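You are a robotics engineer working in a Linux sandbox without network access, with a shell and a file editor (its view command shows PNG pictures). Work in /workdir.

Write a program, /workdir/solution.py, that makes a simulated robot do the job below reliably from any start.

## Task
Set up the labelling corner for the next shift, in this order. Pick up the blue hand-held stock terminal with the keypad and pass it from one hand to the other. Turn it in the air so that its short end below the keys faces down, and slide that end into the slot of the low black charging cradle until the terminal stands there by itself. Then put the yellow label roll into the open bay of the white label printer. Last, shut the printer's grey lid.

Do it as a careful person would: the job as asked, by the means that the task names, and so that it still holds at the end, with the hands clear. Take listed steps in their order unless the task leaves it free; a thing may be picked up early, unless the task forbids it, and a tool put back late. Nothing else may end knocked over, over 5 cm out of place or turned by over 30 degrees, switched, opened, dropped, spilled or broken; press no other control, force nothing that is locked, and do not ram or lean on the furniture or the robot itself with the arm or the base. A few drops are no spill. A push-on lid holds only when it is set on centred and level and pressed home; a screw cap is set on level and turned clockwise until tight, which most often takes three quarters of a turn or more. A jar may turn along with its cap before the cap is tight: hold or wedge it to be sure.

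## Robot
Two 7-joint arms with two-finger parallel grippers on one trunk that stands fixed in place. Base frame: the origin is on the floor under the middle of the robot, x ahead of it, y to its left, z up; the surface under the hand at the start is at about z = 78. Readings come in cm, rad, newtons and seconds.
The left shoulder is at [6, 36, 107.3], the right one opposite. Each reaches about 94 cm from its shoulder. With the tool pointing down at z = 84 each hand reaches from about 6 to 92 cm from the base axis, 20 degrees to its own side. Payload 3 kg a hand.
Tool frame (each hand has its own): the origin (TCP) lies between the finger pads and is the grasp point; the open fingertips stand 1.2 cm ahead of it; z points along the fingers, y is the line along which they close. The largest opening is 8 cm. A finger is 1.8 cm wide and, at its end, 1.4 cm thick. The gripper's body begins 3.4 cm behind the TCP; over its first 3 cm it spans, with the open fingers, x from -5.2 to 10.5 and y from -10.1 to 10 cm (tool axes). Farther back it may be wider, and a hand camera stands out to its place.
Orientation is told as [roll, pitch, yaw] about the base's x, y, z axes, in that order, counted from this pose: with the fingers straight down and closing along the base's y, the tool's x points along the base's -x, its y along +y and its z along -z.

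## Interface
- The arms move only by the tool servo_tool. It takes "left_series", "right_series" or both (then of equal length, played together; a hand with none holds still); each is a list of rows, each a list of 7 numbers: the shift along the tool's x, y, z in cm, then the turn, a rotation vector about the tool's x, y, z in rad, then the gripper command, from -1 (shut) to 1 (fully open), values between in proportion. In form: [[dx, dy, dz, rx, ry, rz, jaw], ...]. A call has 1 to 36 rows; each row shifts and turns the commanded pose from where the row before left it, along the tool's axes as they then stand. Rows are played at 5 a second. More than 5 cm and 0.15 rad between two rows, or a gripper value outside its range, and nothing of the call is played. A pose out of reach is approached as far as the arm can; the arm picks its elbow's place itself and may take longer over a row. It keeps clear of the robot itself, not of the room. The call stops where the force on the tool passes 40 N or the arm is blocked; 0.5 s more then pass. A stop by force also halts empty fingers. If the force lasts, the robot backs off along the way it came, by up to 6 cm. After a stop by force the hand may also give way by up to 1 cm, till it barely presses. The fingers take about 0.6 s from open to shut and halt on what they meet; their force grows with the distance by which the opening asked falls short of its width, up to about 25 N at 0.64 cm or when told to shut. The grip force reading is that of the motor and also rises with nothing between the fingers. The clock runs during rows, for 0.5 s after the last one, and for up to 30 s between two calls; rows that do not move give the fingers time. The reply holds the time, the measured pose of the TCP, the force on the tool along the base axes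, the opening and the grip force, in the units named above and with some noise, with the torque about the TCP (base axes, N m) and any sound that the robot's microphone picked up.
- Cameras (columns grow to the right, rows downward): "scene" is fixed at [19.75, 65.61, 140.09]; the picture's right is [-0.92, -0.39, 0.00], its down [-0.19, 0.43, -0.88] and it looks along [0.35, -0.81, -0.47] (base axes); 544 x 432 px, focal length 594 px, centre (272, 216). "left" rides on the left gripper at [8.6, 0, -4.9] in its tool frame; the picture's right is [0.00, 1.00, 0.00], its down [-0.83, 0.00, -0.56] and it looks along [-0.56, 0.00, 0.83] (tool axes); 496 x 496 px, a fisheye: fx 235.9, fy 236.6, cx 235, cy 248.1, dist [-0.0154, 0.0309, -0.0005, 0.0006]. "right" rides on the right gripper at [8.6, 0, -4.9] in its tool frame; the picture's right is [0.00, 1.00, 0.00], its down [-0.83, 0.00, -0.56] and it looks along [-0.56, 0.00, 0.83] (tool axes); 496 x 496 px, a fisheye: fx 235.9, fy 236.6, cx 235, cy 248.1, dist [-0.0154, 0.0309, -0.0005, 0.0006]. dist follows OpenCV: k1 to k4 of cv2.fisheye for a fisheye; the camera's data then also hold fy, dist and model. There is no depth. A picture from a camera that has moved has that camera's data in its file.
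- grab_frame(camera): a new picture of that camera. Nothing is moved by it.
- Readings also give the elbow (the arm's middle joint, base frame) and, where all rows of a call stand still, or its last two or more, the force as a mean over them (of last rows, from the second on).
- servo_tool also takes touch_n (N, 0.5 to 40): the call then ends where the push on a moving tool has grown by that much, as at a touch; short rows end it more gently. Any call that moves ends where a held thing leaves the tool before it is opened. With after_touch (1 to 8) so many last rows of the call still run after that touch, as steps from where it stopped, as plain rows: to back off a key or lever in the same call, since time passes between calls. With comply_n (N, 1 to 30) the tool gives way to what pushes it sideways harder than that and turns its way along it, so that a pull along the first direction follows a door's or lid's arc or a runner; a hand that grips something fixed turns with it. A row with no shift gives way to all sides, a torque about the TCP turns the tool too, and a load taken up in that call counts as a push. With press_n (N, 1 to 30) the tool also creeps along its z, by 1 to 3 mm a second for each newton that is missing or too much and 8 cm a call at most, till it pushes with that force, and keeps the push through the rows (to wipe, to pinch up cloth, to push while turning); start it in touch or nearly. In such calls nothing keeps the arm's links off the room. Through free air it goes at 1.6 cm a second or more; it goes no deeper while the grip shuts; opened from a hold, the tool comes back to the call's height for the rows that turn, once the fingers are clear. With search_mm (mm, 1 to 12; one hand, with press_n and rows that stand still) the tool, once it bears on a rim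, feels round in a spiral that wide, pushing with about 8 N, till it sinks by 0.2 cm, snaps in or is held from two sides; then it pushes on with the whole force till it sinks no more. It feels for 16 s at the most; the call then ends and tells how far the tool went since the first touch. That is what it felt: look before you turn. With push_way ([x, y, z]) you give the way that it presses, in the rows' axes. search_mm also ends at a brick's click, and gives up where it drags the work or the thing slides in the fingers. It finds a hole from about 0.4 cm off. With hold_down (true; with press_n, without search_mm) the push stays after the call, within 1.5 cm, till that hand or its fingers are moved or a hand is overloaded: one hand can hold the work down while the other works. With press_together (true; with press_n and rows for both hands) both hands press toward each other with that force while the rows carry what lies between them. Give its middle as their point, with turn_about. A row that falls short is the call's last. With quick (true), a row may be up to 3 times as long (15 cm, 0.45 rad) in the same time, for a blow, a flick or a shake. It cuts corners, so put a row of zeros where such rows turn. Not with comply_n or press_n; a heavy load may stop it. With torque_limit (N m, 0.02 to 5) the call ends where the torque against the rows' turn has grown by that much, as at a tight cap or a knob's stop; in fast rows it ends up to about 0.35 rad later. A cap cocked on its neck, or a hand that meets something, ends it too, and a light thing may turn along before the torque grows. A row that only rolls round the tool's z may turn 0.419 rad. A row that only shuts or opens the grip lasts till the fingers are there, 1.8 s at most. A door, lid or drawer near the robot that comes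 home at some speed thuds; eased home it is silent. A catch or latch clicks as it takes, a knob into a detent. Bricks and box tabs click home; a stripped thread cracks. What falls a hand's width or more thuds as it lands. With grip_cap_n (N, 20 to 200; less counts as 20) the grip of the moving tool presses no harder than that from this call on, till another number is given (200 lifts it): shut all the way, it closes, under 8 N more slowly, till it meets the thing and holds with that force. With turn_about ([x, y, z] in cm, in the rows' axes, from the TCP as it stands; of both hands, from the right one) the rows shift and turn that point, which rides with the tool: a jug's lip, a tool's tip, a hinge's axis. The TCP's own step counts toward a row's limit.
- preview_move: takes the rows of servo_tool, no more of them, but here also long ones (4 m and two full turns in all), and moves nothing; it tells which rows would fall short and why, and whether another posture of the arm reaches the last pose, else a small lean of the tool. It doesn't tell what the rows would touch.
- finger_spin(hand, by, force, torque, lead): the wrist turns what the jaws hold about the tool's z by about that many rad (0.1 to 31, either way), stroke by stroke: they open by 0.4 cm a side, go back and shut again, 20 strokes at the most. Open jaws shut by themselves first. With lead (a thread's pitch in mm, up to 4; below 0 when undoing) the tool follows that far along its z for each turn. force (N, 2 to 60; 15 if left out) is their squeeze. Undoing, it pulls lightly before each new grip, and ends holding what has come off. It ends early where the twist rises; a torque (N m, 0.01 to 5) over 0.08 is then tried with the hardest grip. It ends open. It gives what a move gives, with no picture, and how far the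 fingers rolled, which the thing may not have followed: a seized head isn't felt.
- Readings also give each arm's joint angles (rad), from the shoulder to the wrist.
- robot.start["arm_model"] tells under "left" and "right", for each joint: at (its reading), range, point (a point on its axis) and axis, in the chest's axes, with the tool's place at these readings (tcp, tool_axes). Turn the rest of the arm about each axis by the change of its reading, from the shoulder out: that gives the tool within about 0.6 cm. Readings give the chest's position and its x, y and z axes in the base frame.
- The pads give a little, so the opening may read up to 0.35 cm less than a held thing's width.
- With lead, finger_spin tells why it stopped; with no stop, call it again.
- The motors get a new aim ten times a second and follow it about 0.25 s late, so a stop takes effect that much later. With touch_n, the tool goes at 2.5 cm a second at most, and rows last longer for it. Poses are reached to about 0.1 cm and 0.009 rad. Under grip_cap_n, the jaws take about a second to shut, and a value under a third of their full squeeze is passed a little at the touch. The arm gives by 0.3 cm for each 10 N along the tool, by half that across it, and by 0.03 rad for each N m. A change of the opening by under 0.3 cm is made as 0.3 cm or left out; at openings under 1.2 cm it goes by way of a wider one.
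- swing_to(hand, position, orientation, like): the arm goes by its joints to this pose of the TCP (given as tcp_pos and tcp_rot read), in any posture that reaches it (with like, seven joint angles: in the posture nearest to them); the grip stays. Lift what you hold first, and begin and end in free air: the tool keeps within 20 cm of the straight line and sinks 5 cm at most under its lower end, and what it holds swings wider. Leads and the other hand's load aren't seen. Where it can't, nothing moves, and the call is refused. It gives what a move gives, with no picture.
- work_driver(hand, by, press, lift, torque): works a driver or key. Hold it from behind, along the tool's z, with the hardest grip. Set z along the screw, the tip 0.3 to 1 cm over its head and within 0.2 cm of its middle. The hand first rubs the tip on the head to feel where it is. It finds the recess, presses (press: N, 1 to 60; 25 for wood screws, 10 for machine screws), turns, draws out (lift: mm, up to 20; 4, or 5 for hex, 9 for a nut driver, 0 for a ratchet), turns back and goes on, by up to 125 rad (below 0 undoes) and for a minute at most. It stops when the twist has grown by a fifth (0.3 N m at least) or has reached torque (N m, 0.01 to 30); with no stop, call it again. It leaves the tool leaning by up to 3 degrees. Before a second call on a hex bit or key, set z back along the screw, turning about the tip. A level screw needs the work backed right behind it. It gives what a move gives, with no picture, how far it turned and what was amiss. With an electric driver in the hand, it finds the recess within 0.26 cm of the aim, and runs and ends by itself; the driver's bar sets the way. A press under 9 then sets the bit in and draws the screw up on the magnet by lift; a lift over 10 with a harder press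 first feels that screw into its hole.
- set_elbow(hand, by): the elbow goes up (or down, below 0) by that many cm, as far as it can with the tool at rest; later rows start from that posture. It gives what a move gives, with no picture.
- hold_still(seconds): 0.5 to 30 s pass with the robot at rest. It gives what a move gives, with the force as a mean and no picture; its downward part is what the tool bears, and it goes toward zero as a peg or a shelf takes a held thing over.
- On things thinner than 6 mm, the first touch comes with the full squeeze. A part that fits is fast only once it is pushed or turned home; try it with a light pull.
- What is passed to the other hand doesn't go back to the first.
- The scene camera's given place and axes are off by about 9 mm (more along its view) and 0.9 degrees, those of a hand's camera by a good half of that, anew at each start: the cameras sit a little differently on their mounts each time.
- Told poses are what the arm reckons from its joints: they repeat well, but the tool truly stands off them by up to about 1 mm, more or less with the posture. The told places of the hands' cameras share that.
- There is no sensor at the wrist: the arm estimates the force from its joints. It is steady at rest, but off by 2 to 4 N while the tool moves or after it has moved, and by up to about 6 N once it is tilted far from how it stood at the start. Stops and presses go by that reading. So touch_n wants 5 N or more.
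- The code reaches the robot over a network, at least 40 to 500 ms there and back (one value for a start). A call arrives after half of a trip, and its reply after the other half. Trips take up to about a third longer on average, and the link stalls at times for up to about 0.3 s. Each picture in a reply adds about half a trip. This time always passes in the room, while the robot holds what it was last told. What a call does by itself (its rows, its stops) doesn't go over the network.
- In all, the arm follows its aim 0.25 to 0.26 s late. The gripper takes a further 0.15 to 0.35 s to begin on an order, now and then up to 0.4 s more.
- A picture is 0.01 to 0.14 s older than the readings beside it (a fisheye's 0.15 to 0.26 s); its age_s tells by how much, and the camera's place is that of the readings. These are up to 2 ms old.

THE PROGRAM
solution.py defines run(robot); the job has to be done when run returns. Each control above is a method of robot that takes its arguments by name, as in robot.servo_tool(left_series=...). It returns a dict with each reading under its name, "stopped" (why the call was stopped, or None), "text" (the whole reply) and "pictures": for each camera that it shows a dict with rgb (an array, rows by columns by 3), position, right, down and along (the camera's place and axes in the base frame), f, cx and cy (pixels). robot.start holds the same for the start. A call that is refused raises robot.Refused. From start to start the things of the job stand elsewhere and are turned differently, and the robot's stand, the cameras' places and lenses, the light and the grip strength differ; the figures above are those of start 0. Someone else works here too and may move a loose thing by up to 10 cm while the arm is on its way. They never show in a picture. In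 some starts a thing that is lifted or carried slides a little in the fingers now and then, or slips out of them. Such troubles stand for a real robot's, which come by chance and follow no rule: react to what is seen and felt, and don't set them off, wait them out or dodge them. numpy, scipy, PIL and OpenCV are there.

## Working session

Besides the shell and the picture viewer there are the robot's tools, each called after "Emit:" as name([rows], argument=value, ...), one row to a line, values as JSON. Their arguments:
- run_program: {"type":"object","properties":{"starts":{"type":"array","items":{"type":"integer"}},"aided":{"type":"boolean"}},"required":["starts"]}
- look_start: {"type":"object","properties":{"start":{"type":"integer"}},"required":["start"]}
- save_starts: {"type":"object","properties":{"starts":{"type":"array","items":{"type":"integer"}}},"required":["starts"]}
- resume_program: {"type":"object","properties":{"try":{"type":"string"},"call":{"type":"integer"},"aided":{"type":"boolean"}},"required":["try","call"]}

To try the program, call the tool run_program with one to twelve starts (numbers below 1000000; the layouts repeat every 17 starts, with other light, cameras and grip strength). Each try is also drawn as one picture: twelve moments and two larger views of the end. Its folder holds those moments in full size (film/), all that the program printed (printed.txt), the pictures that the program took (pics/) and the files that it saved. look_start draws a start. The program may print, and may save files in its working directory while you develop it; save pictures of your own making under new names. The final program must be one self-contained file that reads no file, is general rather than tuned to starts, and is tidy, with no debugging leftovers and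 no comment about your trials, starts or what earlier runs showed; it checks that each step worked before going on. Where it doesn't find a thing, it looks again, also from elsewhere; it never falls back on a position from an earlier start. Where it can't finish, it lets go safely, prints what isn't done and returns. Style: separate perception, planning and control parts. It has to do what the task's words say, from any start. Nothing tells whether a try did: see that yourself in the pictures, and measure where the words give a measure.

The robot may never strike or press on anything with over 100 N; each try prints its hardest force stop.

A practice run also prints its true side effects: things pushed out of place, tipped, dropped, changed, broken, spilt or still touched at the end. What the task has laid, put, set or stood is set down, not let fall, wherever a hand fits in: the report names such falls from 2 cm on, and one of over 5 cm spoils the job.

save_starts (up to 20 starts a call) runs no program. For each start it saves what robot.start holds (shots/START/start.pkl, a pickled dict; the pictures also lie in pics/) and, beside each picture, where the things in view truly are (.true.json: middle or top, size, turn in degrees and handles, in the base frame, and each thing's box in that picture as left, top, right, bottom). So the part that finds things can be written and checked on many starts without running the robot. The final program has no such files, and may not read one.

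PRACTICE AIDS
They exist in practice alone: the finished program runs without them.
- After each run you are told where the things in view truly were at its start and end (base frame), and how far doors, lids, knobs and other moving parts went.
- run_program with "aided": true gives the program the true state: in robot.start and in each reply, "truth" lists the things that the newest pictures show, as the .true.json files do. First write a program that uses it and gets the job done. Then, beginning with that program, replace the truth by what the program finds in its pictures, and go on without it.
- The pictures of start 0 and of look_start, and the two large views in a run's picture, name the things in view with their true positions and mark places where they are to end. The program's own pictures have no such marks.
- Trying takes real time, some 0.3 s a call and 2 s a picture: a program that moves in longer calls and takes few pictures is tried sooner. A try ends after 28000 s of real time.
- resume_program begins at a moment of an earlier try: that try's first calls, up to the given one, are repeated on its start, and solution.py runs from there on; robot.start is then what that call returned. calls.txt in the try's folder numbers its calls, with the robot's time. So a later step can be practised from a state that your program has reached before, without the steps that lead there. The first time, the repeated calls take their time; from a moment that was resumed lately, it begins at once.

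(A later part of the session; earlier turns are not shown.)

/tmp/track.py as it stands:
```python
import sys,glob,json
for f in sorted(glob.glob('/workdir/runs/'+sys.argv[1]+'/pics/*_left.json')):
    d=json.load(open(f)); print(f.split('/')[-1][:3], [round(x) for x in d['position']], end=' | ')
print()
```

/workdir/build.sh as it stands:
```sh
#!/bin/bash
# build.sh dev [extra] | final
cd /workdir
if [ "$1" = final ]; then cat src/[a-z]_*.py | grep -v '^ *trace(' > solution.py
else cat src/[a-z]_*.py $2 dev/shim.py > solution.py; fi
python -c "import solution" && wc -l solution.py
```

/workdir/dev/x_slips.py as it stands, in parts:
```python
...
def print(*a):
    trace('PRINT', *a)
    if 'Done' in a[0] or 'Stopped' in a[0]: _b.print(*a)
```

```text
truly, parts that move: printer lid turns from 0 (shut) to 100 (open) degrees: 100 at the start, -0 to 100 on the way, -0 at the end; print key slides from 0 (shut) to 2 (open) mm: -0 at the start, -0 to -0 on the way, -0 at the end; printer power key slides from 0 (shut) to 2 (open) mm: -0 at the start, -0 to -0 on the way, -0 at the end; price checker clear key slides from 0 (shut) to 2 (open) mm: -0 at the start, -0 to -0 on the way, -0 at the end; price checker power key slides from 0 (shut) to 2 (open) mm: -0 at the start, -0 to -0 on the way, -0 at the end; terminal one key slides from 0 (shut) to 2 (open) mm: -0 at the start, -0 to -0 on the way, -0 at the end; terminal four key slides from 0 (shut) to 2 (open) mm: -0 at the start, -0 to -0 on the way, -0 at the end; terminal seven key slides from 0 (shut) to 2 (open) mm: -0 at the start, -0 to -0 on the way, -0 at the end
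Done: the terminal stands in its cradle, the roll is in the printer and the lid is shut.

start 1017: the program ran to its end; ended at 235 s after 147 calls; force stops 0; side effects: none; picture: runs/027_start1017/film.png
truly, at the start (base frame, cm): stock terminal middle [44.8, 3.0, 79.2], turned -90.0 degrees; charging cradle well top [75.0, 15.0, 79.8], turned -90.0 degrees; label roll middle [59.0, -29.0, 81.1], turned -48.0 degrees; printer roll bay top [69.7, -1.0, 79.4], turned -90.0 degrees; printer lid middle [76.3, -1.0, 92.9], turned to 100.0 degrees (shut 0.0, open 100.0); printer power key middle [60.2, 3.0, 87.0], slid to -0.0 (shut 0.0, open 0.2); print key middle [60.2, -5.0, 87.0], slid to -0.0 (shut 0.0, open 0.2); label printer middle [64.5, -1.0, 82.9], turned -90.0 degrees; terminal one key middle [45.6, 4.8, 80.4], slid to -0.0 (shut 0.0, open 0.2); charging cradle middle [75.0, 15.0, 81.8], turned -90.0 degrees; terminal four key middle [44.1, 4.8, 80.4], slid to -0.0 (shut 0.0, open 0.2); terminal two key middle [45.6, 3.0, 80.4], slid to -0.0 (shut 0.0, open 0.2); terminal seven key middle [42.6, 4.8, 80.4], slid to -0.0 (shut 0.0, open 0.2); terminal five key middle [44.1, 3.0, 80.4], slid to -0.0 (shut 0.0, open 0.2); terminal three key middle [45.6, 1.2, 80.4], slid to -0.0 (shut 0.0, open 0.2); terminal eight key middle [42.6, 3.0, 80.4], slid to -0.0 (shut 0.0, open 0.2)
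truly, at the end (base frame, cm): stock terminal middle [75.0, 14.8, 87.6], turned -90.0 degrees; charging cradle well top [75.0, 15.0, 79.8], turned -90.0 degrees; label roll middle [69.3, -0.9, 82.5], turned -63.0 degrees; printer lid middle [69.7, -1.0, 87.4], turned to -0.0 degrees (shut 0.0, open 100.0); kids wash bottle middle [60.2, -53.9, 90.8], turned -87.0 degrees; dome cap middle [57.0, -49.3, 86.1], turned 88.0 degrees; rubber stamp middle [45.0, -30.0, 81.9], turned -90.0 degrees; kids wash bottle middle [59.9, -64.7, 91.4], turned -100.0 degrees; dome cap middle [67.7, -53.5, 91.1], turned -87.0 degrees; kids wash bottle middle [62.6, -58.5, 86.3], turned -84.0 degrees; kids wash bottle middle [64.5, -49.5, 86.1], turned 88.0 degrees; kids wash bottle middle [61.7, -51.1, 81.2], turned -100.0 degrees; dome cap middle [58.2, -59.2, 81.5], turned -102.0 degrees; slotted basket middle [62.8, -62.5, 88.5], turned -90.0 degrees; dome cap middle [66.9, -66.7, 93.3], turned -100.0 degrees; dome cap middle [70.0, -57.7, 85.6], turned -84.0 degrees
truly, parts that move: printer lid turns from 0 (shut) to 100 (open) degrees: 100 at the start, -0 to 100 on the way, -0 at the end; printer power key slides from 0 (shut) to 2 (open) mm: -0 at the start, -0 to -0 on the way, -0 at the end; print key slides from 0 (shut) to 2 (open) mm: -0 at the start, -0 to -0 on the way, -0 at the end; terminal one key slides from 0 (shut) to 2 (open) mm: -0 at the start, -0 to -0 on the way, -0 at the end; terminal four key slides from 0 (shut) to 2 (open) mm: -0 at the start, -0 to -0 on the way, -0 at the end; terminal two key slides from 0 (shut) to 2 (open) mm: -0 at the start, -0 to -0 on the way, -0 at the end; terminal seven key slides from 0 (shut) to 2 (open) mm: -0 at the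 start, -0 to -0 on the way, -0 at the end; terminal five key slides from 0 (shut) to 2 (open) mm: -0 at the start, -0 to -0 on the way, -0 at the end
Setback: the lid hasn't latched; trying again.
Done: the terminal stands in its cradle, the roll is in the printer and the lid is shut.

start 1018: the program ran to its end; ended at 294 s after 183 calls; force stops 0; side effects: none; picture: runs/027_start1018/film.png
truly, at the start (base frame, cm): stock terminal middle [49.8, 8.0, 79.2], turned -90.0 degrees; charging cradle well top [80.0, 20.0, 79.8], turned -90.0 degrees; label roll middle [64.2, -19.0, 81.1], turned -66.0 degrees; printer roll bay top [74.8, 4.0, 79.4], turned -90.0 degrees; printer lid middle [81.3, 4.0, 92.9], turned to 100.0 degrees (shut 0.0, open 100.0); printer power key middle [65.2, 8.0, 87.0], slid to -0.0 (shut 0.0, open 0.2); print key middle [65.2, 0.0, 87.0], slid to -0.0 (shut 0.0, open 0.2); price checker middle [76.0, -20.0, 88.0], turned -90.0 degrees; terminal one key middle [50.6, 9.8, 80.4], slid to -0.0 (shut 0.0, open 0.2); terminal four key middle [49.1, 9.8, 80.4], slid to -0.0 (shut 0.0, open 0.2); terminal seven key middle [47.6, 9.8, 80.4], slid to -0.0 (shut 0.0, open 0.2); terminal two key middle [50.6, 8.0, 80.4], slid to -0.0 (shut 0.0, open 0.2); rubber stamp middle [50.0, -25.0, 81.9], turned -90.0 degrees; terminal clear key middle [46.1, 9.8, 80.4], slid to -0.0 (shut 0.0, open 0.2); terminal five key middle [49.1, 8.0, 80.4], slid to -0.0 (shut 0.0, open 0.2); price checker power key middle [72.2, -17.2, 81.2], slid to -0.0 (shut 0.0, open 0.2)
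truly, at the end (base frame, cm): stock terminal middle [80.2, 19.8, 87.6], turned -90.0 degrees; printer lid middle [74.7, 4.0, 87.4], turned to -0.0 degrees (shut 0.0, open 100.0); kids wash bottle middle [65.2, -48.9, 90.8], turned -87.0 degrees; dome cap middle [62.0, -44.3, 86.1], turned 88.0 degrees; kids wash bottle middle [64.9, -59.7, 91.4], turned -100.0 degrees; rubber stamp middle [50.0, -25.0, 81.9], turned -90.0 degrees; kids wash bottle middle [67.6, -53.5, 86.3], turned -84.0 degrees; dome cap middle [72.7, -48.5, 91.1], turned -87.0 degrees; kids wash bottle middle [66.7, -46.1, 81.2], turned -100.0 degrees; dome cap middle [63.2, -54.2, 81.5], turned -102.0 degrees; kids wash bottle middle [69.5, -44.5, 86.1], turned 88.0 degrees; slotted basket middle [67.8, -57.5, 88.5], turned -90.0 degrees; dome cap middle [71.9, -61.7, 93.3], turned -100.0 degrees; kids wash bottle middle [66.3, -70.4, 89.3], turned -83.0 degrees; kids wash bottle middle [65.5, -63.9, 81.1], turned -99.0 degrees
truly, parts that move: printer lid turns from 0 (shut) to 100 (open) degrees: 100 at the start, -0 to 100 on the way, -0 at the end; printer power key slides from 0 (shut) to 2 (open) mm: -0 at the start, -0 to -0 on the way, -0 at the end; print key slides from 0 (shut) to 2 (open) mm: -0 at the start, -0 to -0 on the way, -0 at the end; terminal one key slides from 0 (shut) to 2 (open) mm: -0 at the start, -0 to -0 on the way, -0 at the end; terminal four key slides from 0 (shut) to 2 (open) mm: -0 at the start, -0 to -0 on the way, -0 at the end; terminal seven key slides from 0 (shut) to 2 (open) mm: -0 at the start, -0 to -0 on the way, -0 at the end; terminal two key slides from 0 (shut) to 2 (open) mm: -0 at the start, -0 to -0 on the way, -0 at the end; terminal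 clear key slides from 0 (shut) to 2 (open) mm: -0 at the start, -0 to -0 on the way, -0 at the end
Setback: the terminal slipped out of the right hand; trying again.
Setback: the terminal slipped out of the right hand; trying again.
Done: the terminal stands in its cradle, the roll is in the printer and the lid is shut.

start 1019: the program ran to its end; ended at 197 s after 128 calls; force stops 0; side effects: none; picture: runs/027_start1019/film.png
truly, at the start (base frame, cm): stock terminal middle [44.8, 3.0, 79.2], turned -90.0 degrees; charging cradle well top [75.0, 15.0, 79.8], turned -90.0 degrees; label roll middle [52.9, -23.3, 81.1], turned -72.0 degrees; printer roll bay top [69.7, -1.0, 79.4], turned -90.0 degrees; printer lid middle [76.3, -1.0, 92.9], turned to 100.0 degrees (shut 0.0, open 100.0); print key middle [60.2, -5.0, 87.0], slid to -0.0 (shut 0.0, open 0.2); price checker middle [71.0, -25.0, 88.0], turned -90.0 degrees; rubber stamp middle [45.0, -30.0, 81.9], turned -90.0 degrees; printer power key middle [60.2, 3.0, 87.0], slid to -0.0 (shut 0.0, open 0.2); price checker power key middle [67.2, -22.2, 81.2], slid to -0.0 (shut 0.0, open 0.2); price checker clear key middle [67.2, -27.8, 81.2], slid to -0.0 (shut 0.0, open 0.2); label printer middle [64.5, -1.0, 82.9], turned -90.0 degrees; dome cap middle [57.0, -49.3, 86.1], turned 88.0 degrees; charging cradle middle [75.0, 15.0, 81.8], turned -90.0 degrees; terminal three key middle [45.6, 1.2, 80.4], slid to -0.0 (shut 0.0, open 0.2); terminal six key middle [44.1, 1.2, 80.4], slid to -0.0 (shut 0.0, open 0.2)
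truly, at the end (base frame, cm): stock terminal middle [75.0, 15.0, 87.6], turned -90.0 degrees; label roll middle [69.5, -0.9, 82.5], turned -65.0 degrees; printer lid middle [69.7, -1.0, 87.4], turned to -0.0 degrees (shut 0.0, open 100.0); kids wash bottle middle [60.2, -53.9, 90.8], turned -87.0 degrees; dome cap middle [57.0, -49.3, 86.1], turned 88.0 degrees; rubber stamp middle [45.0, -30.0, 81.9], turned -90.0 degrees; kids wash bottle middle [59.9, -64.7, 91.4], turned -100.0 degrees; dome cap middle [67.7, -53.5, 91.1], turned -87.0 degrees; kids wash bottle middle [62.6, -58.5, 86.3], turned -84.0 degrees; kids wash bottle middle [64.5, -49.5, 86.1], turned 88.0 degrees; kids wash bottle middle [61.7, -51.1, 81.2], turned -100.0 degrees; dome cap middle [58.2, -59.2, 81.5], turned -102.0 degrees; slotted basket middle [62.8, -62.5, 88.5], turned -90.0 degrees; dome cap middle [66.9, -66.7, 93.3], turned -100.0 degrees; dome cap middle [70.0, -57.7, 85.6], turned -84.0 degrees; dome cap middle [66.8, -66.1, 86.9], turned 104.0 degrees
truly, parts that move: printer lid turns from 0 (shut) to 100 (open) degrees: 100 at the start, -0 to 100 on the way, -0 at the end; print key slides from 0 (shut) to 2 (open) mm: -0 at the start, -0 to -0 on the way, -0 at the end; printer power key slides from 0 (shut) to 2 (open) mm: -0 at the start, -0 to -0 on the way, -0 at the end; price checker power key slides from 0 (shut) to 2 (open) mm: -0 at the start, -0 to -0 on the way, -0 at the end; price checker clear key slides from 0 (shut) to 2 (open) mm: -0 at the start, -0 to -0 on the way, -0 at the end; terminal three key slides from 0 (shut) to 2 (open) mm: -0 at the start, -0 to -0 on the way, -0 at the end; terminal six key slides from 0 (shut) to 2 (open) mm: -0 at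 the start, -0 to -0 on the way, -0 at the end; terminal one key slides from 0 (shut) to 2 (open) mm: -0 at the start, -0 to -0 on the way, -0 at the end
Done: the terminal stands in its cradle, the roll is in the printer and the lid is shut.

start 1020: the program ran to its end; ended at 225 s after 128 calls; force stops 1, the hardest at 40 N; side effects: none; picture: runs/027_start1020/film.png
truly, at the start (base frame, cm): stock terminal middle [44.8, 3.0, 79.2], turned -90.0 degrees; charging cradle well top [75.0, 15.0, 79.8], turned -90.0 degrees; label roll middle [49.5, -20.5, 81.1], turned -28.0 degrees; printer roll bay top [69.7, -1.0, 79.4], turned -90.0 degrees; printer lid middle [76.3, -1.0, 92.9], turned to 100.0 degrees (shut 0.0, open 100.0); print key middle [60.2, -5.0, 87.0], slid to -0.0 (shut 0.0, open 0.2); rubber stamp middle [45.0, -30.0, 81.9], turned -90.0 degrees; price checker middle [71.0, -25.0, 88.0], turned -90.0 degrees; printer power key middle [60.2, 3.0, 87.0], slid to -0.0 (shut 0.0, open 0.2); price checker power key middle [67.2, -22.2, 81.2], slid to -0.0 (shut 0.0, open 0.2); price checker clear key middle [67.2, -27.8, 81.2], slid to -0.0 (shut 0.0, open 0.2); terminal three key middle [45.6, 1.2, 80.4], slid to -0.0 (shut 0.0, open 0.2); terminal six key middle [44.1, 1.2, 80.4], slid to -0.0 (shut 0.0, open 0.2); terminal nine key middle [42.6, 1.2, 80.4], slid to -0.0 (shut 0.0, open 0.2); terminal enter key middle [41.1, 1.2, 80.4], slid to -0.0 (shut 0.0, open 0.2); terminal two key middle [45.6, 3.0, 80.4], slid to -0.0 (shut 0.0, open 0.2)
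truly, at the end (base frame, cm): stock terminal middle [74.9, 14.9, 87.5], turned -90.0 degrees; label roll middle [69.2, -1.0, 82.5], turned -44.0 degrees; printer lid middle [69.7, -1.0, 87.4], turned to -0.0 degrees (shut 0.0, open 100.0); kids wash bottle middle [60.2, -53.9, 90.8], turned -87.0 degrees; dome cap middle [57.0, -49.3, 86.1], turned 88.0 degrees; rubber stamp middle [45.0, -30.0, 81.9], turned -90.0 degrees; kids wash bottle middle [59.9, -64.7, 91.4], turned -100.0 degrees; dome cap middle [67.7, -53.5, 91.1], turned -87.0 degrees; kids wash bottle middle [62.6, -58.5, 86.3], turned -84.0 degrees; kids wash bottle middle [64.5, -49.5, 86.1], turned 88.0 degrees; kids wash bottle middle [61.7, -51.1, 81.2], turned -100.0 degrees; dome cap middle [58.2, -59.2, 81.5], turned -102.0 degrees; slotted basket middle [62.8, -62.5, 88.5], turned -90.0 degrees; dome cap middle [66.9, -66.7, 93.3], turned -100.0 degrees; dome cap middle [70.0, -57.7, 85.6], turned -84.0 degrees; dome cap middle [66.8, -66.1, 86.9], turned 104.0 degrees
truly, parts that move: printer lid turns from 0 (shut) to 100 (open) degrees: 100 at the start, -0 to 100 on the way, -0 at the end; print key slides from 0 (shut) to 2 (open) mm: -0 at the start, -0 to -0 on the way, -0 at the end; printer power key slides from 0 (shut) to 2 (open) mm: -0 at the start, -0 to -0 on the way, -0 at the end; price checker power key slides from 0 (shut) to 2 (open) mm: -0 at the start, -0 to -0 on the way, -0 at the end; price checker clear key slides from 0 (shut) to 2 (open) mm: -0 at the start, -0 to -0 on the way, -0 at the end; terminal three key slides from 0 (shut) to 2 (open) mm: -0 at the start, -0 to -0 on the way, -0 at the end; terminal six key slides from 0 (shut) to 2 (open) mm: -0 at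 the start, -0 to -0 on the way, -0 at the end; terminal nine key slides from 0 (shut) to 2 (open) mm: -0 at the start, -0 to -0 on the way, -0 at the end
Done: the terminal stands in its cradle, the roll is in the printer and the lid is shut.

start 1021: the program ran to its end; ended at 199 s after 130 calls; force stops 0; side effects: none; picture: runs/027_start1021/film.png
truly, at the start (base frame, cm): stock terminal middle [44.8, 3.0, 79.2], turned -90.0 degrees; charging cradle well top [75.0, 15.0, 79.8], turned -90.0 degrees; label roll middle [37.1, -33.0, 81.1], turned -88.0 degrees; printer roll bay top [69.7, -1.0, 79.4], turned -90.0 degrees; printer lid middle [76.3, -1.0, 92.9], turned to 100.0 degrees (shut 0.0, open 100.0); rubber stamp middle [45.0, -30.0, 81.9], turned -90.0 degrees; printer power key middle [60.2, 3.0, 87.0], slid to -0.0 (shut 0.0, open 0.2); price checker middle [71.0, -25.0, 88.0], turned -90.0 degrees; print key middle [60.2, -5.0, 87.0], slid to -0.0 (shut 0.0, open 0.2); dome cap middle [57.0, -49.3, 86.1], turned 88.0 degrees; price checker clear key middle [67.2, -27.8, 81.2], slid to -0.0 (shut 0.0, open 0.2); price checker power key middle [67.2, -22.2, 81.2], slid to -0.0 (shut 0.0, open 0.2); kids wash bottle middle [60.2, -53.9, 90.8], turned -87.0 degrees; kids wash bottle middle [64.5, -49.5, 86.1], turned 88.0 degrees; dome cap middle [67.7, -53.5, 91.1], turned -87.0 degrees; charging cradle middle [75.0, 15.0, 81.8], turned -90.0 degrees
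truly, at the end (base frame, cm): stock terminal middle [75.1, 14.9, 87.6], turned -90.0 degrees; label roll middle [69.2, -1.0, 82.5], turned -87.0 degrees; printer lid middle [69.7, -1.0, 87.4], turned to -0.0 degrees (shut 0.0, open 100.0); kids wash bottle middle [60.2, -53.9, 90.8], turned -87.0 degrees; dome cap middle [57.0, -49.3, 86.1], turned 88.0 degrees; rubber stamp middle [45.0, -30.0, 81.9], turned -90.0 degrees; kids wash bottle middle [59.9, -64.7, 91.4], turned -100.0 degrees; dome cap middle [67.7, -53.5, 91.1], turned -87.0 degrees; kids wash bottle middle [62.6, -58.5, 86.3], turned -84.0 degrees; kids wash bottle middle [64.5, -49.5, 86.1], turned 88.0 degrees; kids wash bottle middle [61.7, -51.1, 81.2], turned -100.0 degrees; dome cap middle [58.2, -59.2, 81.5], turned -102.0 degrees; slotted basket middle [62.8, -62.5, 88.5], turned -90.0 degrees; dome cap middle [66.9, -66.7, 93.3], turned -100.0 degrees; kids wash bottle middle [59.6, -68.0, 86.1], turned 104.0 degrees; dome cap middle [70.0, -57.7, 85.6], turned -84.0 degrees
truly, parts that move: printer lid turns from 0 (shut) to 100 (open) degrees: 100 at the start, -0 to 100 on the way, -0 at the end; printer power key slides from 0 (shut) to 2 (open) mm: -0 at the start, -0 to -0 on the way, -0 at the end; print key slides from 0 (shut) to 2 (open) mm: -0 at the start, -0 to -0 on the way, -0 at the end; price checker clear key slides from 0 (shut) to 2 (open) mm: -0 at the start, -0 to -0 on the way, -0 at the end; price checker power key slides from 0 (shut) to 2 (open) mm: -0 at the start, -0 to -0 on the way, -0 at the end; terminal one key slides from 0 (shut) to 2 (open) mm: -0 at the start, -0 to -0 on the way, -0 at the end; terminal four key slides from 0 (shut) to 2 (open) mm: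 -0 at the start, -0 to -0 on the way, -0 at the end; terminal seven key slides from 0 (shut) to 2 (open) mm: -0 at the start, -0 to -0 on the way, -0 at the end
Done: the terminal stands in its cradle, the roll is in the printer and the lid is shut.
```

View /workdir/runs/027_start1014/film.png

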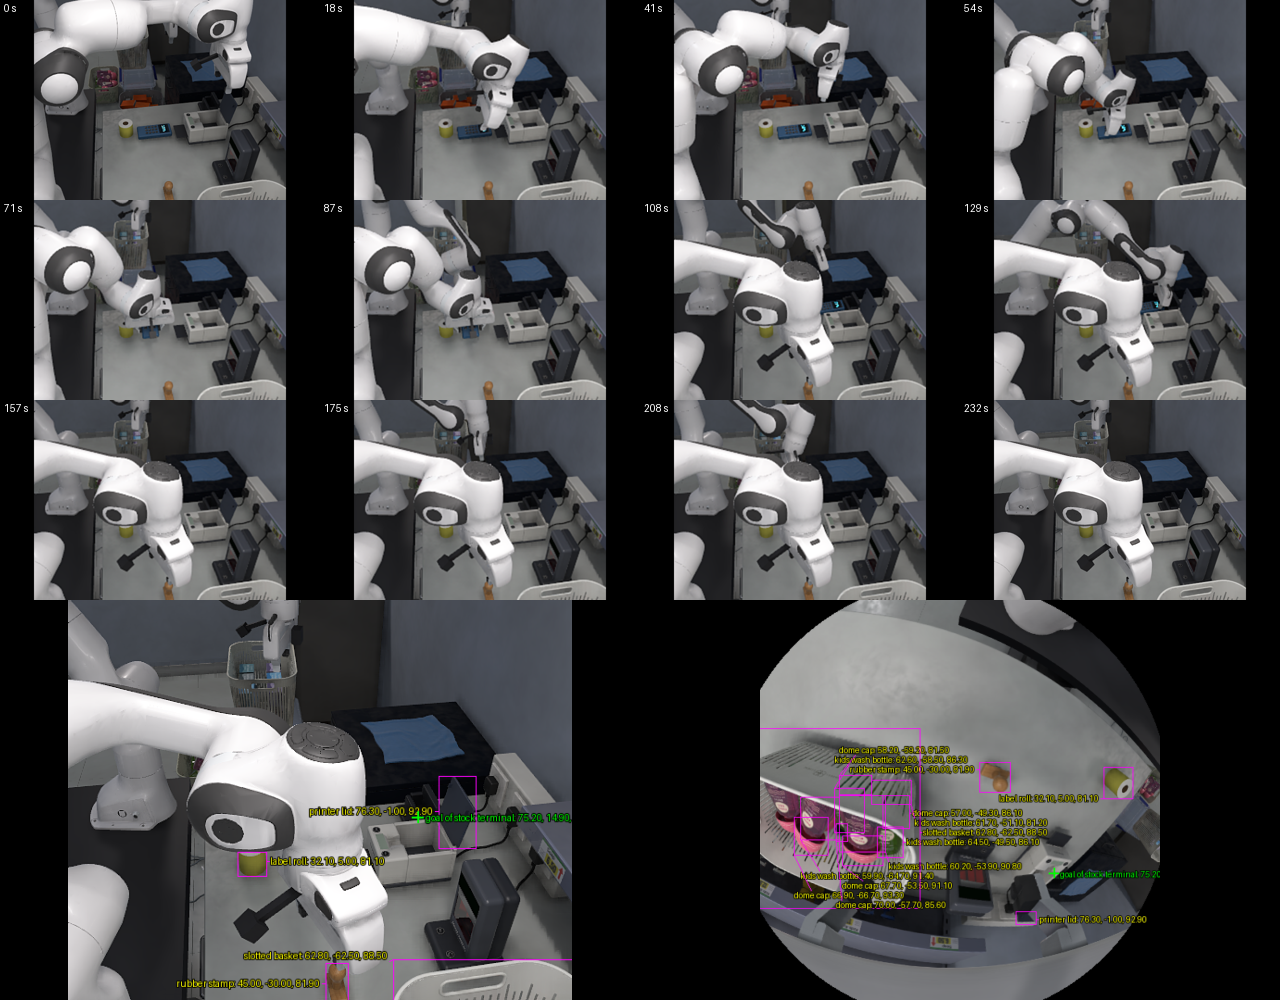

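```bash
cd /workdir && python /tmp/track.py 027_start1014; sed -n 50,128p runs/027_start1014/calls.txt | tr '\n' ';'; echo; cat dev/shim.py
```

```text
000 [47, 30, 118] | 004 [43, 26, 112] | 008 [59, 29, 110] | 012 [50, 11, 110] | 032 [36, 45, 117] | 076 [53, 24, 99] | 087 [49, 15, 108] | 090 [43, 26, 112] | 095 [54, 9, 109] | 098 [58, 20, 109] | 104 [61, 16, 98] | 108 [61, 16, 91] | 114 [61, 16, 88] | 129 [43, 9, 109] | 133 [47, 20, 109] | 137 [43, 26, 112] | 141 [59, 30, 110] | 145 [50, 11, 110] | 149 [36, 12, 113] | 153 [41, 4, 112] | 
50 78.9 s hold_still;51 79.0 s grab_frame;52 81.7 s servo_tool;53 83.9 s servo_tool;54 85.7 s servo_tool;55 87.5 s servo_tool;56 88.9 s servo_tool;57 91.9 s servo_tool;58 92.0 s preview_move;59 96.5 s servo_tool;60 97.6 s hold_still;61 97.7 s grab_frame;62 99.4 s servo_tool;63 99.6 s preview_move;64 100.6 s servo_tool;65 102.2 s servo_tool;66 102.3 s preview_move;67 105.0 s servo_tool;68 107.6 s servo_tool;69 108.8 s hold_still;70 108.8 s grab_frame;71 110.7 s servo_tool;72 111.8 s hold_still;73 111.9 s grab_frame;74 114.2 s servo_tool;75 115.9 s servo_tool;76 117.0 s hold_still;77 117.1 s grab_frame;78 118.4 s servo_tool;79 119.5 s hold_still;80 119.6 s grab_frame;81 122.4 s preview_move;82 122.5 s preview_move;83 124.6 s servo_tool;84 125.7 s hold_still;85 125.8 s grab_frame;86 129.4 s servo_tool;87 130.5 s hold_still;88 130.6 s grab_frame;89 132.9 s servo_tool;90 134.7 s servo_tool;91 137.0 s servo_tool;92 138.1 s hold_still;93 138.2 s grab_frame;94 139.5 s servo_tool;95 139.6 s preview_move;96 146.6 s servo_tool;97 146.7 s preview_move;98 147.7 s servo_tool;99 148.9 s servo_tool;100 149.0 s preview_move;101 152.7 s servo_tool;102 157.1 s swing_to;103 159.8 s servo_tool;104 162.5 s servo_tool;105 163.6 s hold_still;106 163.7 s grab_frame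;107 165.0 s servo_tool;108 166.1 s hold_still;109 166.2 s grab_frame;110 175.1 s servo_tool;111 176.2 s hold_still;112 176.3 s grab_frame;113 185.2 s servo_tool;114 186.3 s hold_still;115 186.4 s grab_frame;116 195.5 s servo_tool;117 196.6 s hold_still;118 196.7 s grab_frame;119 208.3 s servo_tool;120 209.4 s hold_still;121 209.5 s grab_frame;122 218.8 s servo_tool;123 219.9 s hold_still;124 220.0 s grab_frame;125 228.2 s preview_move;126 229.0 s servo_tool;127 229.1 s preview_move;128 232.3 s servo_tool;


# ---- development shim ----
import pickle as _pickle, traceback as _tb, builtins as _b
np.set_printoptions(precision=2, suppress=True, linewidth=250)
_LOG = []; _CALLS = [0]; _T = [0.0]
def _fmt(x):
    if isinstance(x, Pose):
        e = Rotation.from_matrix(x.R).as_euler('xyz', degrees=True) if x.R[2, 2] > 0.2 or abs(x.R[2, 0]) > 0.95 else Rotation.from_matrix(x.R @ TOOL_DOWN).as_euler('xyz', degrees=True)
        return '<%.2f %.2f %.2f|%.1f %.1f %.1f>' % (*x.p, *e)
    if isinstance(x, (float, np.floating)): return '%.2f' % x
    if isinstance(x, tuple): return '(' + ' '.join(map(_fmt, x)) + ')'
    if isinstance(x, np.ndarray) and x.size > 100: return '[..]'
    return str(x)
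def trace(*a):
    if a[0] == 'play':
        _, s, n, goal, opt, r = a
        a = ('play', s, n, goal, opt or '', 'err', np.array(r[s + '_tcp_pos']) - goal.p, 'w', r[s + '_grip_width'], 'F', np.array(r[s + '_force']), (r['stopped'] or '')[:75], r.get('heard') or '')
    if a[0] == 'preview': a = (*a[:3], 'ok' if 'fall short' not in a[3] else a[3].replace('\n', ' ')[:260])
    if a[0] == 'clutter': np.save('clutter.npy', a[1].astype(np.uint8))
    with open('trace.txt', 'a') as f: _b.print('#%d t%.0f' % (_CALLS[0], _T[0]), *map(_fmt, a), file=f)
def print(*a):
    _b.print(*a); trace('PRINT', *a)
class _Spy:
    def __init__(s, robot):
        s._r = robot; s.start = robot.start; s.Refused = robot.Refused
        if 'left' not in (s.start.get('pictures') or {}) or 'right' not in s.start['pictures']:
            s.start = robot.hold_still(seconds=0.5)
            s.start['pictures'] = {c: robot.grab_frame(camera=c)['pictures'][c] for c in HANDS}
        _LOG.append(('start', {}, s.start))
    def __getattr__(s, name):
        def call(**kw):
            try: r = getattr(s._r, name)(**kw)
            except s._r.Refused as e:
                _LOG.append((name, kw, str(e))); trace('REFUSED', name, str(e)[:300]); raise
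            _CALLS[0] += 1; _T[0] = r.get('t', _T[0]); _LOG.append((name, kw, r))
            for t in r.get('truth') or []:
                if t['name'] in ('stock terminal', 'label roll'): trace('   TRUE', t['name'], t['centre'], t['yaw'], t['tilt'])
            return r
        return call
_run = run
def run(robot):
    try: _run(_Spy(robot))
    except Exception: trace(_tb.format_exc()); raise
    finally: _pickle.dump(_LOG, open('calls.pkl', 'wb'))
```

```bash
cd /workdir && ./build.sh dev
```

```text
1945 solution.py
```

Emit:
run_program(starts=[1014,1011,1017], aided=true)

```text
start 1014: the program ran to its end; ended at 194 s after 128 calls; force stops 0; side effects: none; picture: runs/028_start1014/film.png
truly, at the start (base frame, cm): stock terminal middle [44.8, 3.0, 79.2], turned -90.0 degrees; charging cradle well top [75.0, 15.0, 79.8], turned -90.0 degrees; label roll middle [32.1, 5.0, 81.1], turned 91.0 degrees; printer roll bay top [69.7, -1.0, 79.4], turned -90.0 degrees; printer lid middle [76.3, -1.0, 92.9], turned to 100.0 degrees (shut 0.0, open 100.0); price checker middle [71.0, -25.0, 88.0], turned -90.0 degrees; print key middle [60.2, -5.0, 87.0], slid to -0.0 (shut 0.0, open 0.2); printer power key middle [60.2, 3.0, 87.0], slid to -0.0 (shut 0.0, open 0.2); price checker power key middle [67.2, -22.2, 81.2], slid to -0.0 (shut 0.0, open 0.2); price checker clear key middle [67.2, -27.8, 81.2], slid to -0.0 (shut 0.0, open 0.2); charging cradle middle [75.0, 15.0, 81.8], turned -90.0 degrees; label printer middle [64.5, -1.0, 82.9], turned -90.0 degrees; terminal one key middle [45.6, 4.8, 80.4], slid to -0.0 (shut 0.0, open 0.2); terminal four key middle [44.1, 4.8, 80.4], slid to -0.0 (shut 0.0, open 0.2); terminal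 seven key middle [42.6, 4.8, 80.4], slid to -0.0 (shut 0.0, open 0.2); terminal two key middle [45.6, 3.0, 80.4], slid to -0.0 (shut 0.0, open 0.2)
truly, at the end (base frame, cm): stock terminal middle [74.9, 15.0, 87.6], turned -90.0 degrees; charging cradle well top [75.0, 15.0, 79.8], turned -90.0 degrees; label roll middle [69.1, -1.0, 82.5], turned 45.0 degrees; printer lid middle [69.7, -1.0, 87.4], turned to -0.0 degrees (shut 0.0, open 100.0); kids wash bottle middle [60.2, -53.9, 90.8], turned -87.0 degrees; dome cap middle [57.0, -49.3, 86.1], turned 88.0 degrees; rubber stamp middle [45.0, -30.0, 81.9], turned -90.0 degrees; kids wash bottle middle [59.9, -64.7, 91.4], turned -100.0 degrees; dome cap middle [67.7, -53.5, 91.1], turned -87.0 degrees; kids wash bottle middle [62.6, -58.5, 86.3], turned -84.0 degrees; kids wash bottle middle [64.5, -49.5, 86.1], turned 88.0 degrees; kids wash bottle middle [61.7, -51.1, 81.2], turned -100.0 degrees; dome cap middle [58.2, -59.2, 81.5], turned -102.0 degrees; slotted basket middle [62.8, -62.5, 88.5], turned -90.0 degrees; dome cap middle [66.9, -66.7, 93.3], turned -100.0 degrees; dome cap middle [70.0, -57.7, 85.6], turned -84.0 degrees
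truly, parts that move: printer lid turns from 0 (shut) to 100 (open) degrees: 100 at the start, -0 to 100 on the way, -0 at the end; print key slides from 0 (shut) to 2 (open) mm: -0 at the start, -0 to -0 on the way, -0 at the end; printer power key slides from 0 (shut) to 2 (open) mm: -0 at the start, -0 to -0 on the way, -0 at the end; price checker power key slides from 0 (shut) to 2 (open) mm: -0 at the start, -0 to -0 on the way, -0 at the end; price checker clear key slides from 0 (shut) to 2 (open) mm: -0 at the start, -0 to -0 on the way, -0 at the end; terminal one key slides from 0 (shut) to 2 (open) mm: -0 at the start, -0 to -0 on the way, -0 at the end; terminal four key slides from 0 (shut) to 2 (open) mm: -0 at the start, -0 to -0 on the way, -0 at the end; terminal seven key slides from 0 (shut) to 2 (open) mm: -0 at the start, -0 to -0 on the way, -0 at the end
Done: the terminal stands in its cradle, the roll is in the printer and the lid is shut.

start 1011: the program ran to its end; ended at 217 s after 130 calls; force stops 0; side effects: none; picture: runs/028_start1011/film.png
truly, at the start (base frame, cm): stock terminal middle [44.7, -2.0, 79.2], turned -90.0 degrees; charging cradle well top [75.0, 10.0, 79.8], turned -90.0 degrees; label roll middle [24.5, -24.2, 81.1], turned 129.0 degrees; printer roll bay top [69.8, -6.0, 79.4], turned -90.0 degrees; printer lid middle [76.3, -6.0, 92.9], turned to 100.0 degrees (shut 0.0, open 100.0); print key middle [60.2, -10.0, 87.0], slid to -0.0 (shut 0.0, open 0.2); price checker middle [71.0, -30.0, 88.0], turned -90.0 degrees; printer power key middle [60.2, -2.0, 87.0], slid to -0.0 (shut 0.0, open 0.2); price checker power key middle [67.2, -27.2, 81.2], slid to -0.0 (shut 0.0, open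 0.2); price checker clear key middle [67.2, -32.8, 81.2], slid to -0.0 (shut 0.0, open 0.2); charging cradle middle [75.0, 10.0, 81.8], turned -90.0 degrees; rubber stamp middle [45.0, -35.0, 81.9], turned -90.0 degrees; label printer middle [64.5, -6.0, 82.9], turned -90.0 degrees; terminal three key middle [45.6, -3.8, 80.4], slid to -0.0 (shut 0.0, open 0.2); charging cradle plug middle [93.8, 10.5, 86.5], turned -90.0 degrees; terminal six key middle [44.1, -3.8, 80.4], slid to -0.0 (shut 0.0, open 0.2)
truly, at the end (base frame, cm): stock terminal middle [75.0, 10.0, 87.5], turned -90.0 degrees; label roll middle [71.0, -6.0, 82.5], turned 113.0 degrees; printer lid middle [69.7, -6.0, 87.4], turned to -0.0 degrees (shut 0.0, open 100.0); kids wash bottle middle [60.2, -58.9, 90.8], turned -87.0 degrees; rubber stamp middle [45.0, -35.0, 81.9], turned -90.0 degrees; dome cap middle [57.0, -54.3, 86.1], turned 88.0 degrees; dome cap middle [67.7, -58.5, 91.1], turned -87.0 degrees; kids wash bottle middle [60.0, -69.7, 91.4], turned -100.0 degrees; kids wash bottle middle [64.5, -54.5, 86.1], turned 88.0 degrees; kids wash bottle middle [62.6, -63.5, 86.3], turned -84.0 degrees; kids wash bottle middle [61.7, -56.1, 81.2], turned -100.0 degrees; dome cap middle [58.2, -64.1, 81.5], turned -102.0 degrees; slotted basket middle [62.8, -67.5, 88.5], turned -90.0 degrees; price checker middle [71.0, -30.0, 88.0], turned -90.0 degrees; dome cap middle [66.9, -71.6, 93.3], turned -100.0 degrees; dome cap middle [70.0, -62.7, 85.6], turned -84.0 degrees
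truly, parts that move: printer lid turns from 0 (shut) to 100 (open) degrees: 100 at the start, -0 to 100 on the way, -0 at the end; print key slides from 0 (shut) to 2 (open) mm: -0 at the start, -0 to -0 on the way, -0 at the end; printer power key slides from 0 (shut) to 2 (open) mm: -0 at the start, -0 to -0 on the way, -0 at the end; price checker power key slides from 0 (shut) to 2 (open) mm: -0 at the start, -0 to -0 on the way, -0 at the end; price checker clear key slides from 0 (shut) to 2 (open) mm: -0 at the start, -0 to -0 on the way, -0 at the end; terminal three key slides from 0 (shut) to 2 (open) mm: -0 at the start, -0 to -0 on the way, -0 at the end; terminal six key slides from 0 (shut) to 2 (open) mm: -0 at the start, -0 to -0 on the way, -0 at the end; terminal one key slides from 0 (shut) to 2 (open) mm: -0 at the start, -0 to -0 on the way, -0 at the end
Done: the terminal stands in its cradle, the roll is in the printer and the lid is shut.

start 1017: the program ran to its end; ended at 296 s after 195 calls; force stops 0; side effects: none; picture: runs/028_start1017/film.png
truly, at the start (base frame, cm): stock terminal middle [44.8, 3.0, 79.2], turned -90.0 degrees; charging cradle well top [75.0, 15.0, 79.8], turned -90.0 degrees; label roll middle [59.0, -29.0, 81.1], turned -48.0 degrees; printer roll bay top [69.7, -1.0, 79.4], turned -90.0 degrees; printer lid middle [76.3, -1.0, 92.9], turned to 100.0 degrees (shut 0.0, open 100.0); printer power key middle [60.2, 3.0, 87.0], slid to -0.0 (shut 0.0, open 0.2); print key middle [60.2, -5.0, 87.0], slid to -0.0 (shut 0.0, open 0.2); label printer middle [64.5, -1.0, 82.9], turned -90.0 degrees; terminal one key middle [45.6, 4.8, 80.4], slid to -0.0 (shut 0.0, open 0.2); charging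 cradle middle [75.0, 15.0, 81.8], turned -90.0 degrees; terminal four key middle [44.1, 4.8, 80.4], slid to -0.0 (shut 0.0, open 0.2); terminal two key middle [45.6, 3.0, 80.4], slid to -0.0 (shut 0.0, open 0.2); terminal seven key middle [42.6, 4.8, 80.4], slid to -0.0 (shut 0.0, open 0.2); terminal five key middle [44.1, 3.0, 80.4], slid to -0.0 (shut 0.0, open 0.2); terminal three key middle [45.6, 1.2, 80.4], slid to -0.0 (shut 0.0, open 0.2); terminal eight key middle [42.6, 3.0, 80.4], slid to -0.0 (shut 0.0, open 0.2)
truly, at the end (base frame, cm): stock terminal middle [75.0, 15.0, 87.6], turned -90.0 degrees; charging cradle well top [75.0, 15.0, 79.8], turned -90.0 degrees; label roll middle [70.2, -0.9, 82.5], turned 150.0 degrees; printer lid middle [69.7, -1.0, 87.4], turned to -0.0 degrees (shut 0.0, open 100.0); kids wash bottle middle [60.2, -53.9, 90.8], turned -87.0 degrees; dome cap middle [57.0, -49.3, 86.1], turned 88.0 degrees; rubber stamp middle [45.0, -30.0, 81.9], turned -90.0 degrees; kids wash bottle middle [59.9, -64.7, 91.4], turned -100.0 degrees; dome cap middle [67.7, -53.5, 91.1], turned -87.0 degrees; kids wash bottle middle [62.6, -58.5, 86.3], turned -84.0 degrees; kids wash bottle middle [64.5, -49.5, 86.1], turned 88.0 degrees; kids wash bottle middle [61.7, -51.1, 81.2], turned -100.0 degrees; dome cap middle [58.2, -59.2, 81.5], turned -102.0 degrees; slotted basket middle [62.8, -62.5, 88.5], turned -90.0 degrees; dome cap middle [66.9, -66.7, 93.3], turned -100.0 degrees; dome cap middle [70.0, -57.7, 85.6], turned -84.0 degrees
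truly, parts that move: printer lid turns from 0 (shut) to 100 (open) degrees: 100 at the start, -0 to 100 on the way, -0 at the end; printer power key slides from 0 (shut) to 2 (open) mm: -0 at the start, -0 to -0 on the way, -0 at the end; print key slides from 0 (shut) to 2 (open) mm: -0 at the start, -0 to -0 on the way, -0 at the end; terminal one key slides from 0 (shut) to 2 (open) mm: -0 at the start, -0 to -0 on the way, -0 at the end; terminal four key slides from 0 (shut) to 2 (open) mm: -0 at the start, -0 to -0 on the way, -0 at the end; terminal two key slides from 0 (shut) to 2 (open) mm: -0 at the start, -0 to -0 on the way, -0 at the end; terminal seven key slides from 0 (shut) to 2 (open) mm: -0 at the start, -0 to -0 on the way, -0 at the end; terminal five key slides from 0 (shut) to 2 (open) mm: -0 at the start, -0 to -0 on the way, -0 at the end
Setback: the terminal slipped out of the left hand; trying again.
This grip on the terminal won't do; laying it down to take it anew.
Setback: the terminal slipped out of the left hand; trying again.
Done: the terminal stands in its cradle, the roll is in the printer and the lid is shut.
```

```bash
cd /workdir && for s in 1011 1017; do echo == $s; sed -n 108,152p runs/027_start$s/calls.txt | sed 's/servo_tool/S/;s/preview_move/P/' | tr '\n' ';'; echo; ls runs/027_start$s/pics | grep png | tail -4; done; tail -32 runs/028_start1011/trace.txt | grep -v TRUE | cut -c1-220
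cat > /tmp/peek.py <<'E'
def run(robot):
    s = robot.start
    print({k: v for k, v in s.items() if any(w in k for w in ('tcp', 'force', 'width', 'stopped', 'heard'))})
    for cam in ('left', 'right', 'scene'):
        r = robot.grab_frame(camera=cam)
        print([(t['name'], t.get('centre'), t.get('yaw'), t.get('tilt'), t.get('joint')) for t in r.get('truth') or [] if t['name'] in ('stock terminal', 'printer lid')])
E
cp /tmp/peek.py solution.py
```

```text
== 1011
108 174.9 s S;109 178.1 s S;110 179.2 s S;111 180.8 s S;112 183.7 s S;113 184.7 s S;114 186.1 s hold_still;115 186.3 s grab_frame;116 189.1 s S;117 189.4 s P;118 191.6 s S;119 194.2 s S;120 201.8 s S;121 202.9 s S;122 206.4 s S;123 208.7 s S;124 211.1 s S;125 212.5 s S;126 213.7 s hold_still;127 214.0 s grab_frame;128 215.4 s S;129 216.3 s S;130 216.6 s P;131 220.0 s S;132 220.9 s S;133 221.2 s P;134 224.1 s swing_to;135 226.3 s S;136 226.6 s P;137 231.4 s S;138 233.1 s S;139 235.7 s S;140 243.3 s S;141 244.2 s S;142 247.6 s S;143 250.0 s S;144 252.2 s S;145 253.5 s S;146 254.8 s hold_still;147 255.1 s grab_frame;148 256.4 s S;149 257.4 s S;150 257.7 s P;151 260.9 s S;152 261.1 s P;
130_right.png
140_right.png
155_right.png
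177_right.png
== 1017
108 158.6 s S;109 161.1 s S;110 162.0 s S;111 163.1 s hold_still;112 163.1 s grab_frame;113 165.4 s S;114 165.5 s P;115 167.5 s S;116 169.9 s S;117 177.2 s S;118 178.2 s S;119 181.2 s S;120 183.4 s S;121 185.5 s S;122 186.8 s S;123 187.8 s hold_still;124 187.9 s grab_frame;125 189.1 s S;126 189.2 s P;127 192.5 s S;128 192.6 s P;129 201.0 s swing_to;130 203.1 s S;131 203.2 s P;132 208.0 s S;133 209.4 s S;134 211.8 s S;135 219.2 s S;136 220.2 s S;137 223.5 s S;138 225.6 s S;139 227.8 s S;140 228.9 s S;141 230.0 s hold_still;142 230.0 s grab_frame;143 231.1 s S;144 231.1 s P;145 234.5 s S;146 235.2 s S;147 235.3 s P;
125_right.png
136_right.png
150_right.png
171_right.png
#120 t203 play right 14 <64.72 -6.05 88.02|0.0 -0.1 -0.1> {'touch_n': 8.0} err [ 0.03 -0.    1.  ] w 0.00 F [ 0.8 -1.5  0.2] stopped in row 13 (right hand): the force on the tool changed by as much as click
#121 t206 play right 8 <64.75 -6.05 95.02|0.0 -0.1 0.0>  err [ 0.11  0.01 -0.03] w 0.00 F [ 0.5 -0.5 -0.5]  
#122 t208 play right 4 <64.86 -6.04 94.99|0.1 -0.1 -0.1>  err [ 0.    0.   -0.03] w 7.99 F [ 0.5 -0.4 -0.4]  
#123 t209 play right 3 <57.75 -6.05 101.96|0.0 -6.1 -0.1>  err [-0.07 -0.06 -0.02] w 7.99 F [ 0.8 -0.1 -0.8]  
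#125 t211 lid 0.92 0.69
#125 t211 PRINT Done: the terminal stands in its cradle, the roll is in the printer and the lid is shut.
#126 t212 play right 2 <57.29 -6.08 105.94|-0.1 -5.9 0.0>  err [0.01 0.02 0.06] w 7.99 F [ 1.   0.4 -0.9]  
#127 t213 play right 1 <57.30 -6.06 109.00|-0.1 -5.9 0.0>  err [-0.04 -0.02  0.  ] w 7.99 F [ 1.6 -0.1 -1.4]  
#128 t213 preview right <40.00 -43.00 112.00|0.0 0.0 20.0> ok
#129 t217 play right 12 <40.00 -43.00 112.00|0.0 0.0 20.0>  err [-0.04 -0.01 -0.04] w 7.99 F [ 0.5 -0.2 -0.1]  
#130 t217 preview left <44.00 42.00 112.00|0.0 0.0 -20.0> ok
```

Emit:
resume_program(try="027_start1014", call=96, aided=true)

```text
start 1014: the program ran to its end; ended at 147 s after 3 calls; force stops 0; side effects: terminal on the floor; picture: runs/029_start1014/film.png
truly, at the start (base frame, cm): stock terminal middle [44.8, 3.0, 79.2], turned -90.0 degrees; charging cradle well top [75.0, 15.0, 79.8], turned -90.0 degrees; label roll middle [32.1, 5.0, 81.1], turned 91.0 degrees; printer roll bay top [69.7, -1.0, 79.4], turned -90.0 degrees; printer lid middle [76.3, -1.0, 92.9], turned to 100.0 degrees (shut 0.0, open 100.0); price checker middle [71.0, -25.0, 88.0], turned -90.0 degrees; print key middle [60.2, -5.0, 87.0], slid to -0.0 (shut 0.0, open 0.2); printer power key middle [60.2, 3.0, 87.0], slid to -0.0 (shut 0.0, open 0.2); price checker power key middle [67.2, -22.2, 81.2], slid to -0.0 (shut 0.0, open 0.2); price checker clear key middle [67.2, -27.8, 81.2], slid to -0.0 (shut 0.0, open 0.2); charging cradle middle [75.0, 15.0, 81.8], turned -90.0 degrees; label printer middle [64.5, -1.0, 82.9], turned -90.0 degrees; terminal one key middle [45.6, 4.8, 80.4], slid to -0.0 (shut 0.0, open 0.2); terminal four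 key middle [44.1, 4.8, 80.4], slid to -0.0 (shut 0.0, open 0.2); terminal seven key middle [42.6, 4.8, 80.4], slid to -0.0 (shut 0.0, open 0.2); terminal two key middle [45.6, 3.0, 80.4], slid to -0.0 (shut 0.0, open 0.2)
truly, at the end (base frame, cm): charging cradle well top [75.2, 14.9, 79.8], turned -89.0 degrees; label roll middle [32.1, 5.0, 81.1], turned 91.0 degrees; printer lid middle [76.3, -1.0, 92.9], turned to 100.0 degrees (shut 0.0, open 100.0); printer power key middle [60.2, 3.0, 87.0], slid to -0.0 (shut 0.0, open 0.2); print key middle [60.2, -5.0, 87.0], slid to -0.0 (shut 0.0, open 0.2); label printer middle [64.5, -1.0, 82.9], turned -90.0 degrees; charging cradle middle [75.2, 14.9, 81.8], turned -89.0 degrees; kids wash bottle middle [60.2, -53.9, 90.8], turned -87.0 degrees; dome cap middle [57.0, -49.3, 86.1], turned 88.0 degrees; rubber stamp middle [45.0, -30.0, 81.9], turned -90.0 degrees; kids wash bottle middle [59.9, -64.7, 91.4], turned -100.0 degrees; dome cap middle [67.7, -53.5, 91.1], turned -87.0 degrees; kids wash bottle middle [62.6, -58.5, 86.3], turned -84.0 degrees; kids wash bottle middle [64.5, -49.5, 86.1], turned 88.0 degrees; kids wash bottle middle [61.7, -51.1, 81.2], turned -100.0 degrees; dome cap middle [58.2, -59.2, 81.5], turned -102.0 degrees
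truly, parts that move: printer lid turns from 0 (shut) to 100 (open) degrees: 100 at the start, 100 to 100 on the way, 100 at the end; print key slides from 0 (shut) to 2 (open) mm: -0 at the start, -0 to -0 on the way, -0 at the end; printer power key slides from 0 (shut) to 2 (open) mm: -0 at the start, -0 to -0 on the way, -0 at the end; price checker power key slides from 0 (shut) to 2 (open) mm: -0 at the start, -0 to -0 on the way, -0 at the end; price checker clear key slides from 0 (shut) to 2 (open) mm: -0 at the start, -0 to -0 on the way, -0 at the end; terminal one key slides from 0 (shut) to 2 (open) mm: -0 at the start, -0 to -0 on the way, -0 at the end; terminal four key slides from 0 (shut) to 2 (open) mm: -0 at the start, -0 to -0 on the way, -0 at the end; terminal seven key slides from 0 (shut) to 2 (open) mm: -0 at the start, -0 to -0 on the way, -0 at the end
{'stopped': 'stopped in row 24 (left hand): the held thing left the tool; the commanded pose is now the measured one', 'left_tcp_pos': [52.52, 14.93, 97.7], 'left_tcp_rot': [-0.019, -1.234, 0.02], 'left_force': [3.0, 1.1, 1.8], 'left_grip_width': 2.0, 'left_grasp_force': 0.0, 'right_tcp_pos': [39.88, -42.98, 111.97], 'right_tcp_rot': [0.0, -0.007, 0.348], 'right_force': [0.1, 0.4, -0.5], 'right_grip_width': 8.0, 'right_grasp_force': 0.1, 'heard': 'thud, thud', 'stopped in row 24 (left hand)': 'the held thing left the tool; the commanded pose is now the measured one'}
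[('stock terminal', [38.0, 36.6, 10.5], -85.0, 175, None), ('printer lid', [76.3, -1.0, 92.9], None, None, None)]
[('stock terminal', [31.6, 40.0, 9.1], 157.0, 108, None), ('printer lid', [76.3, -1.0, 92.9], None, None, None)]
[('printer lid', [76.3, -1.0, 92.9], None, None, None)]
```

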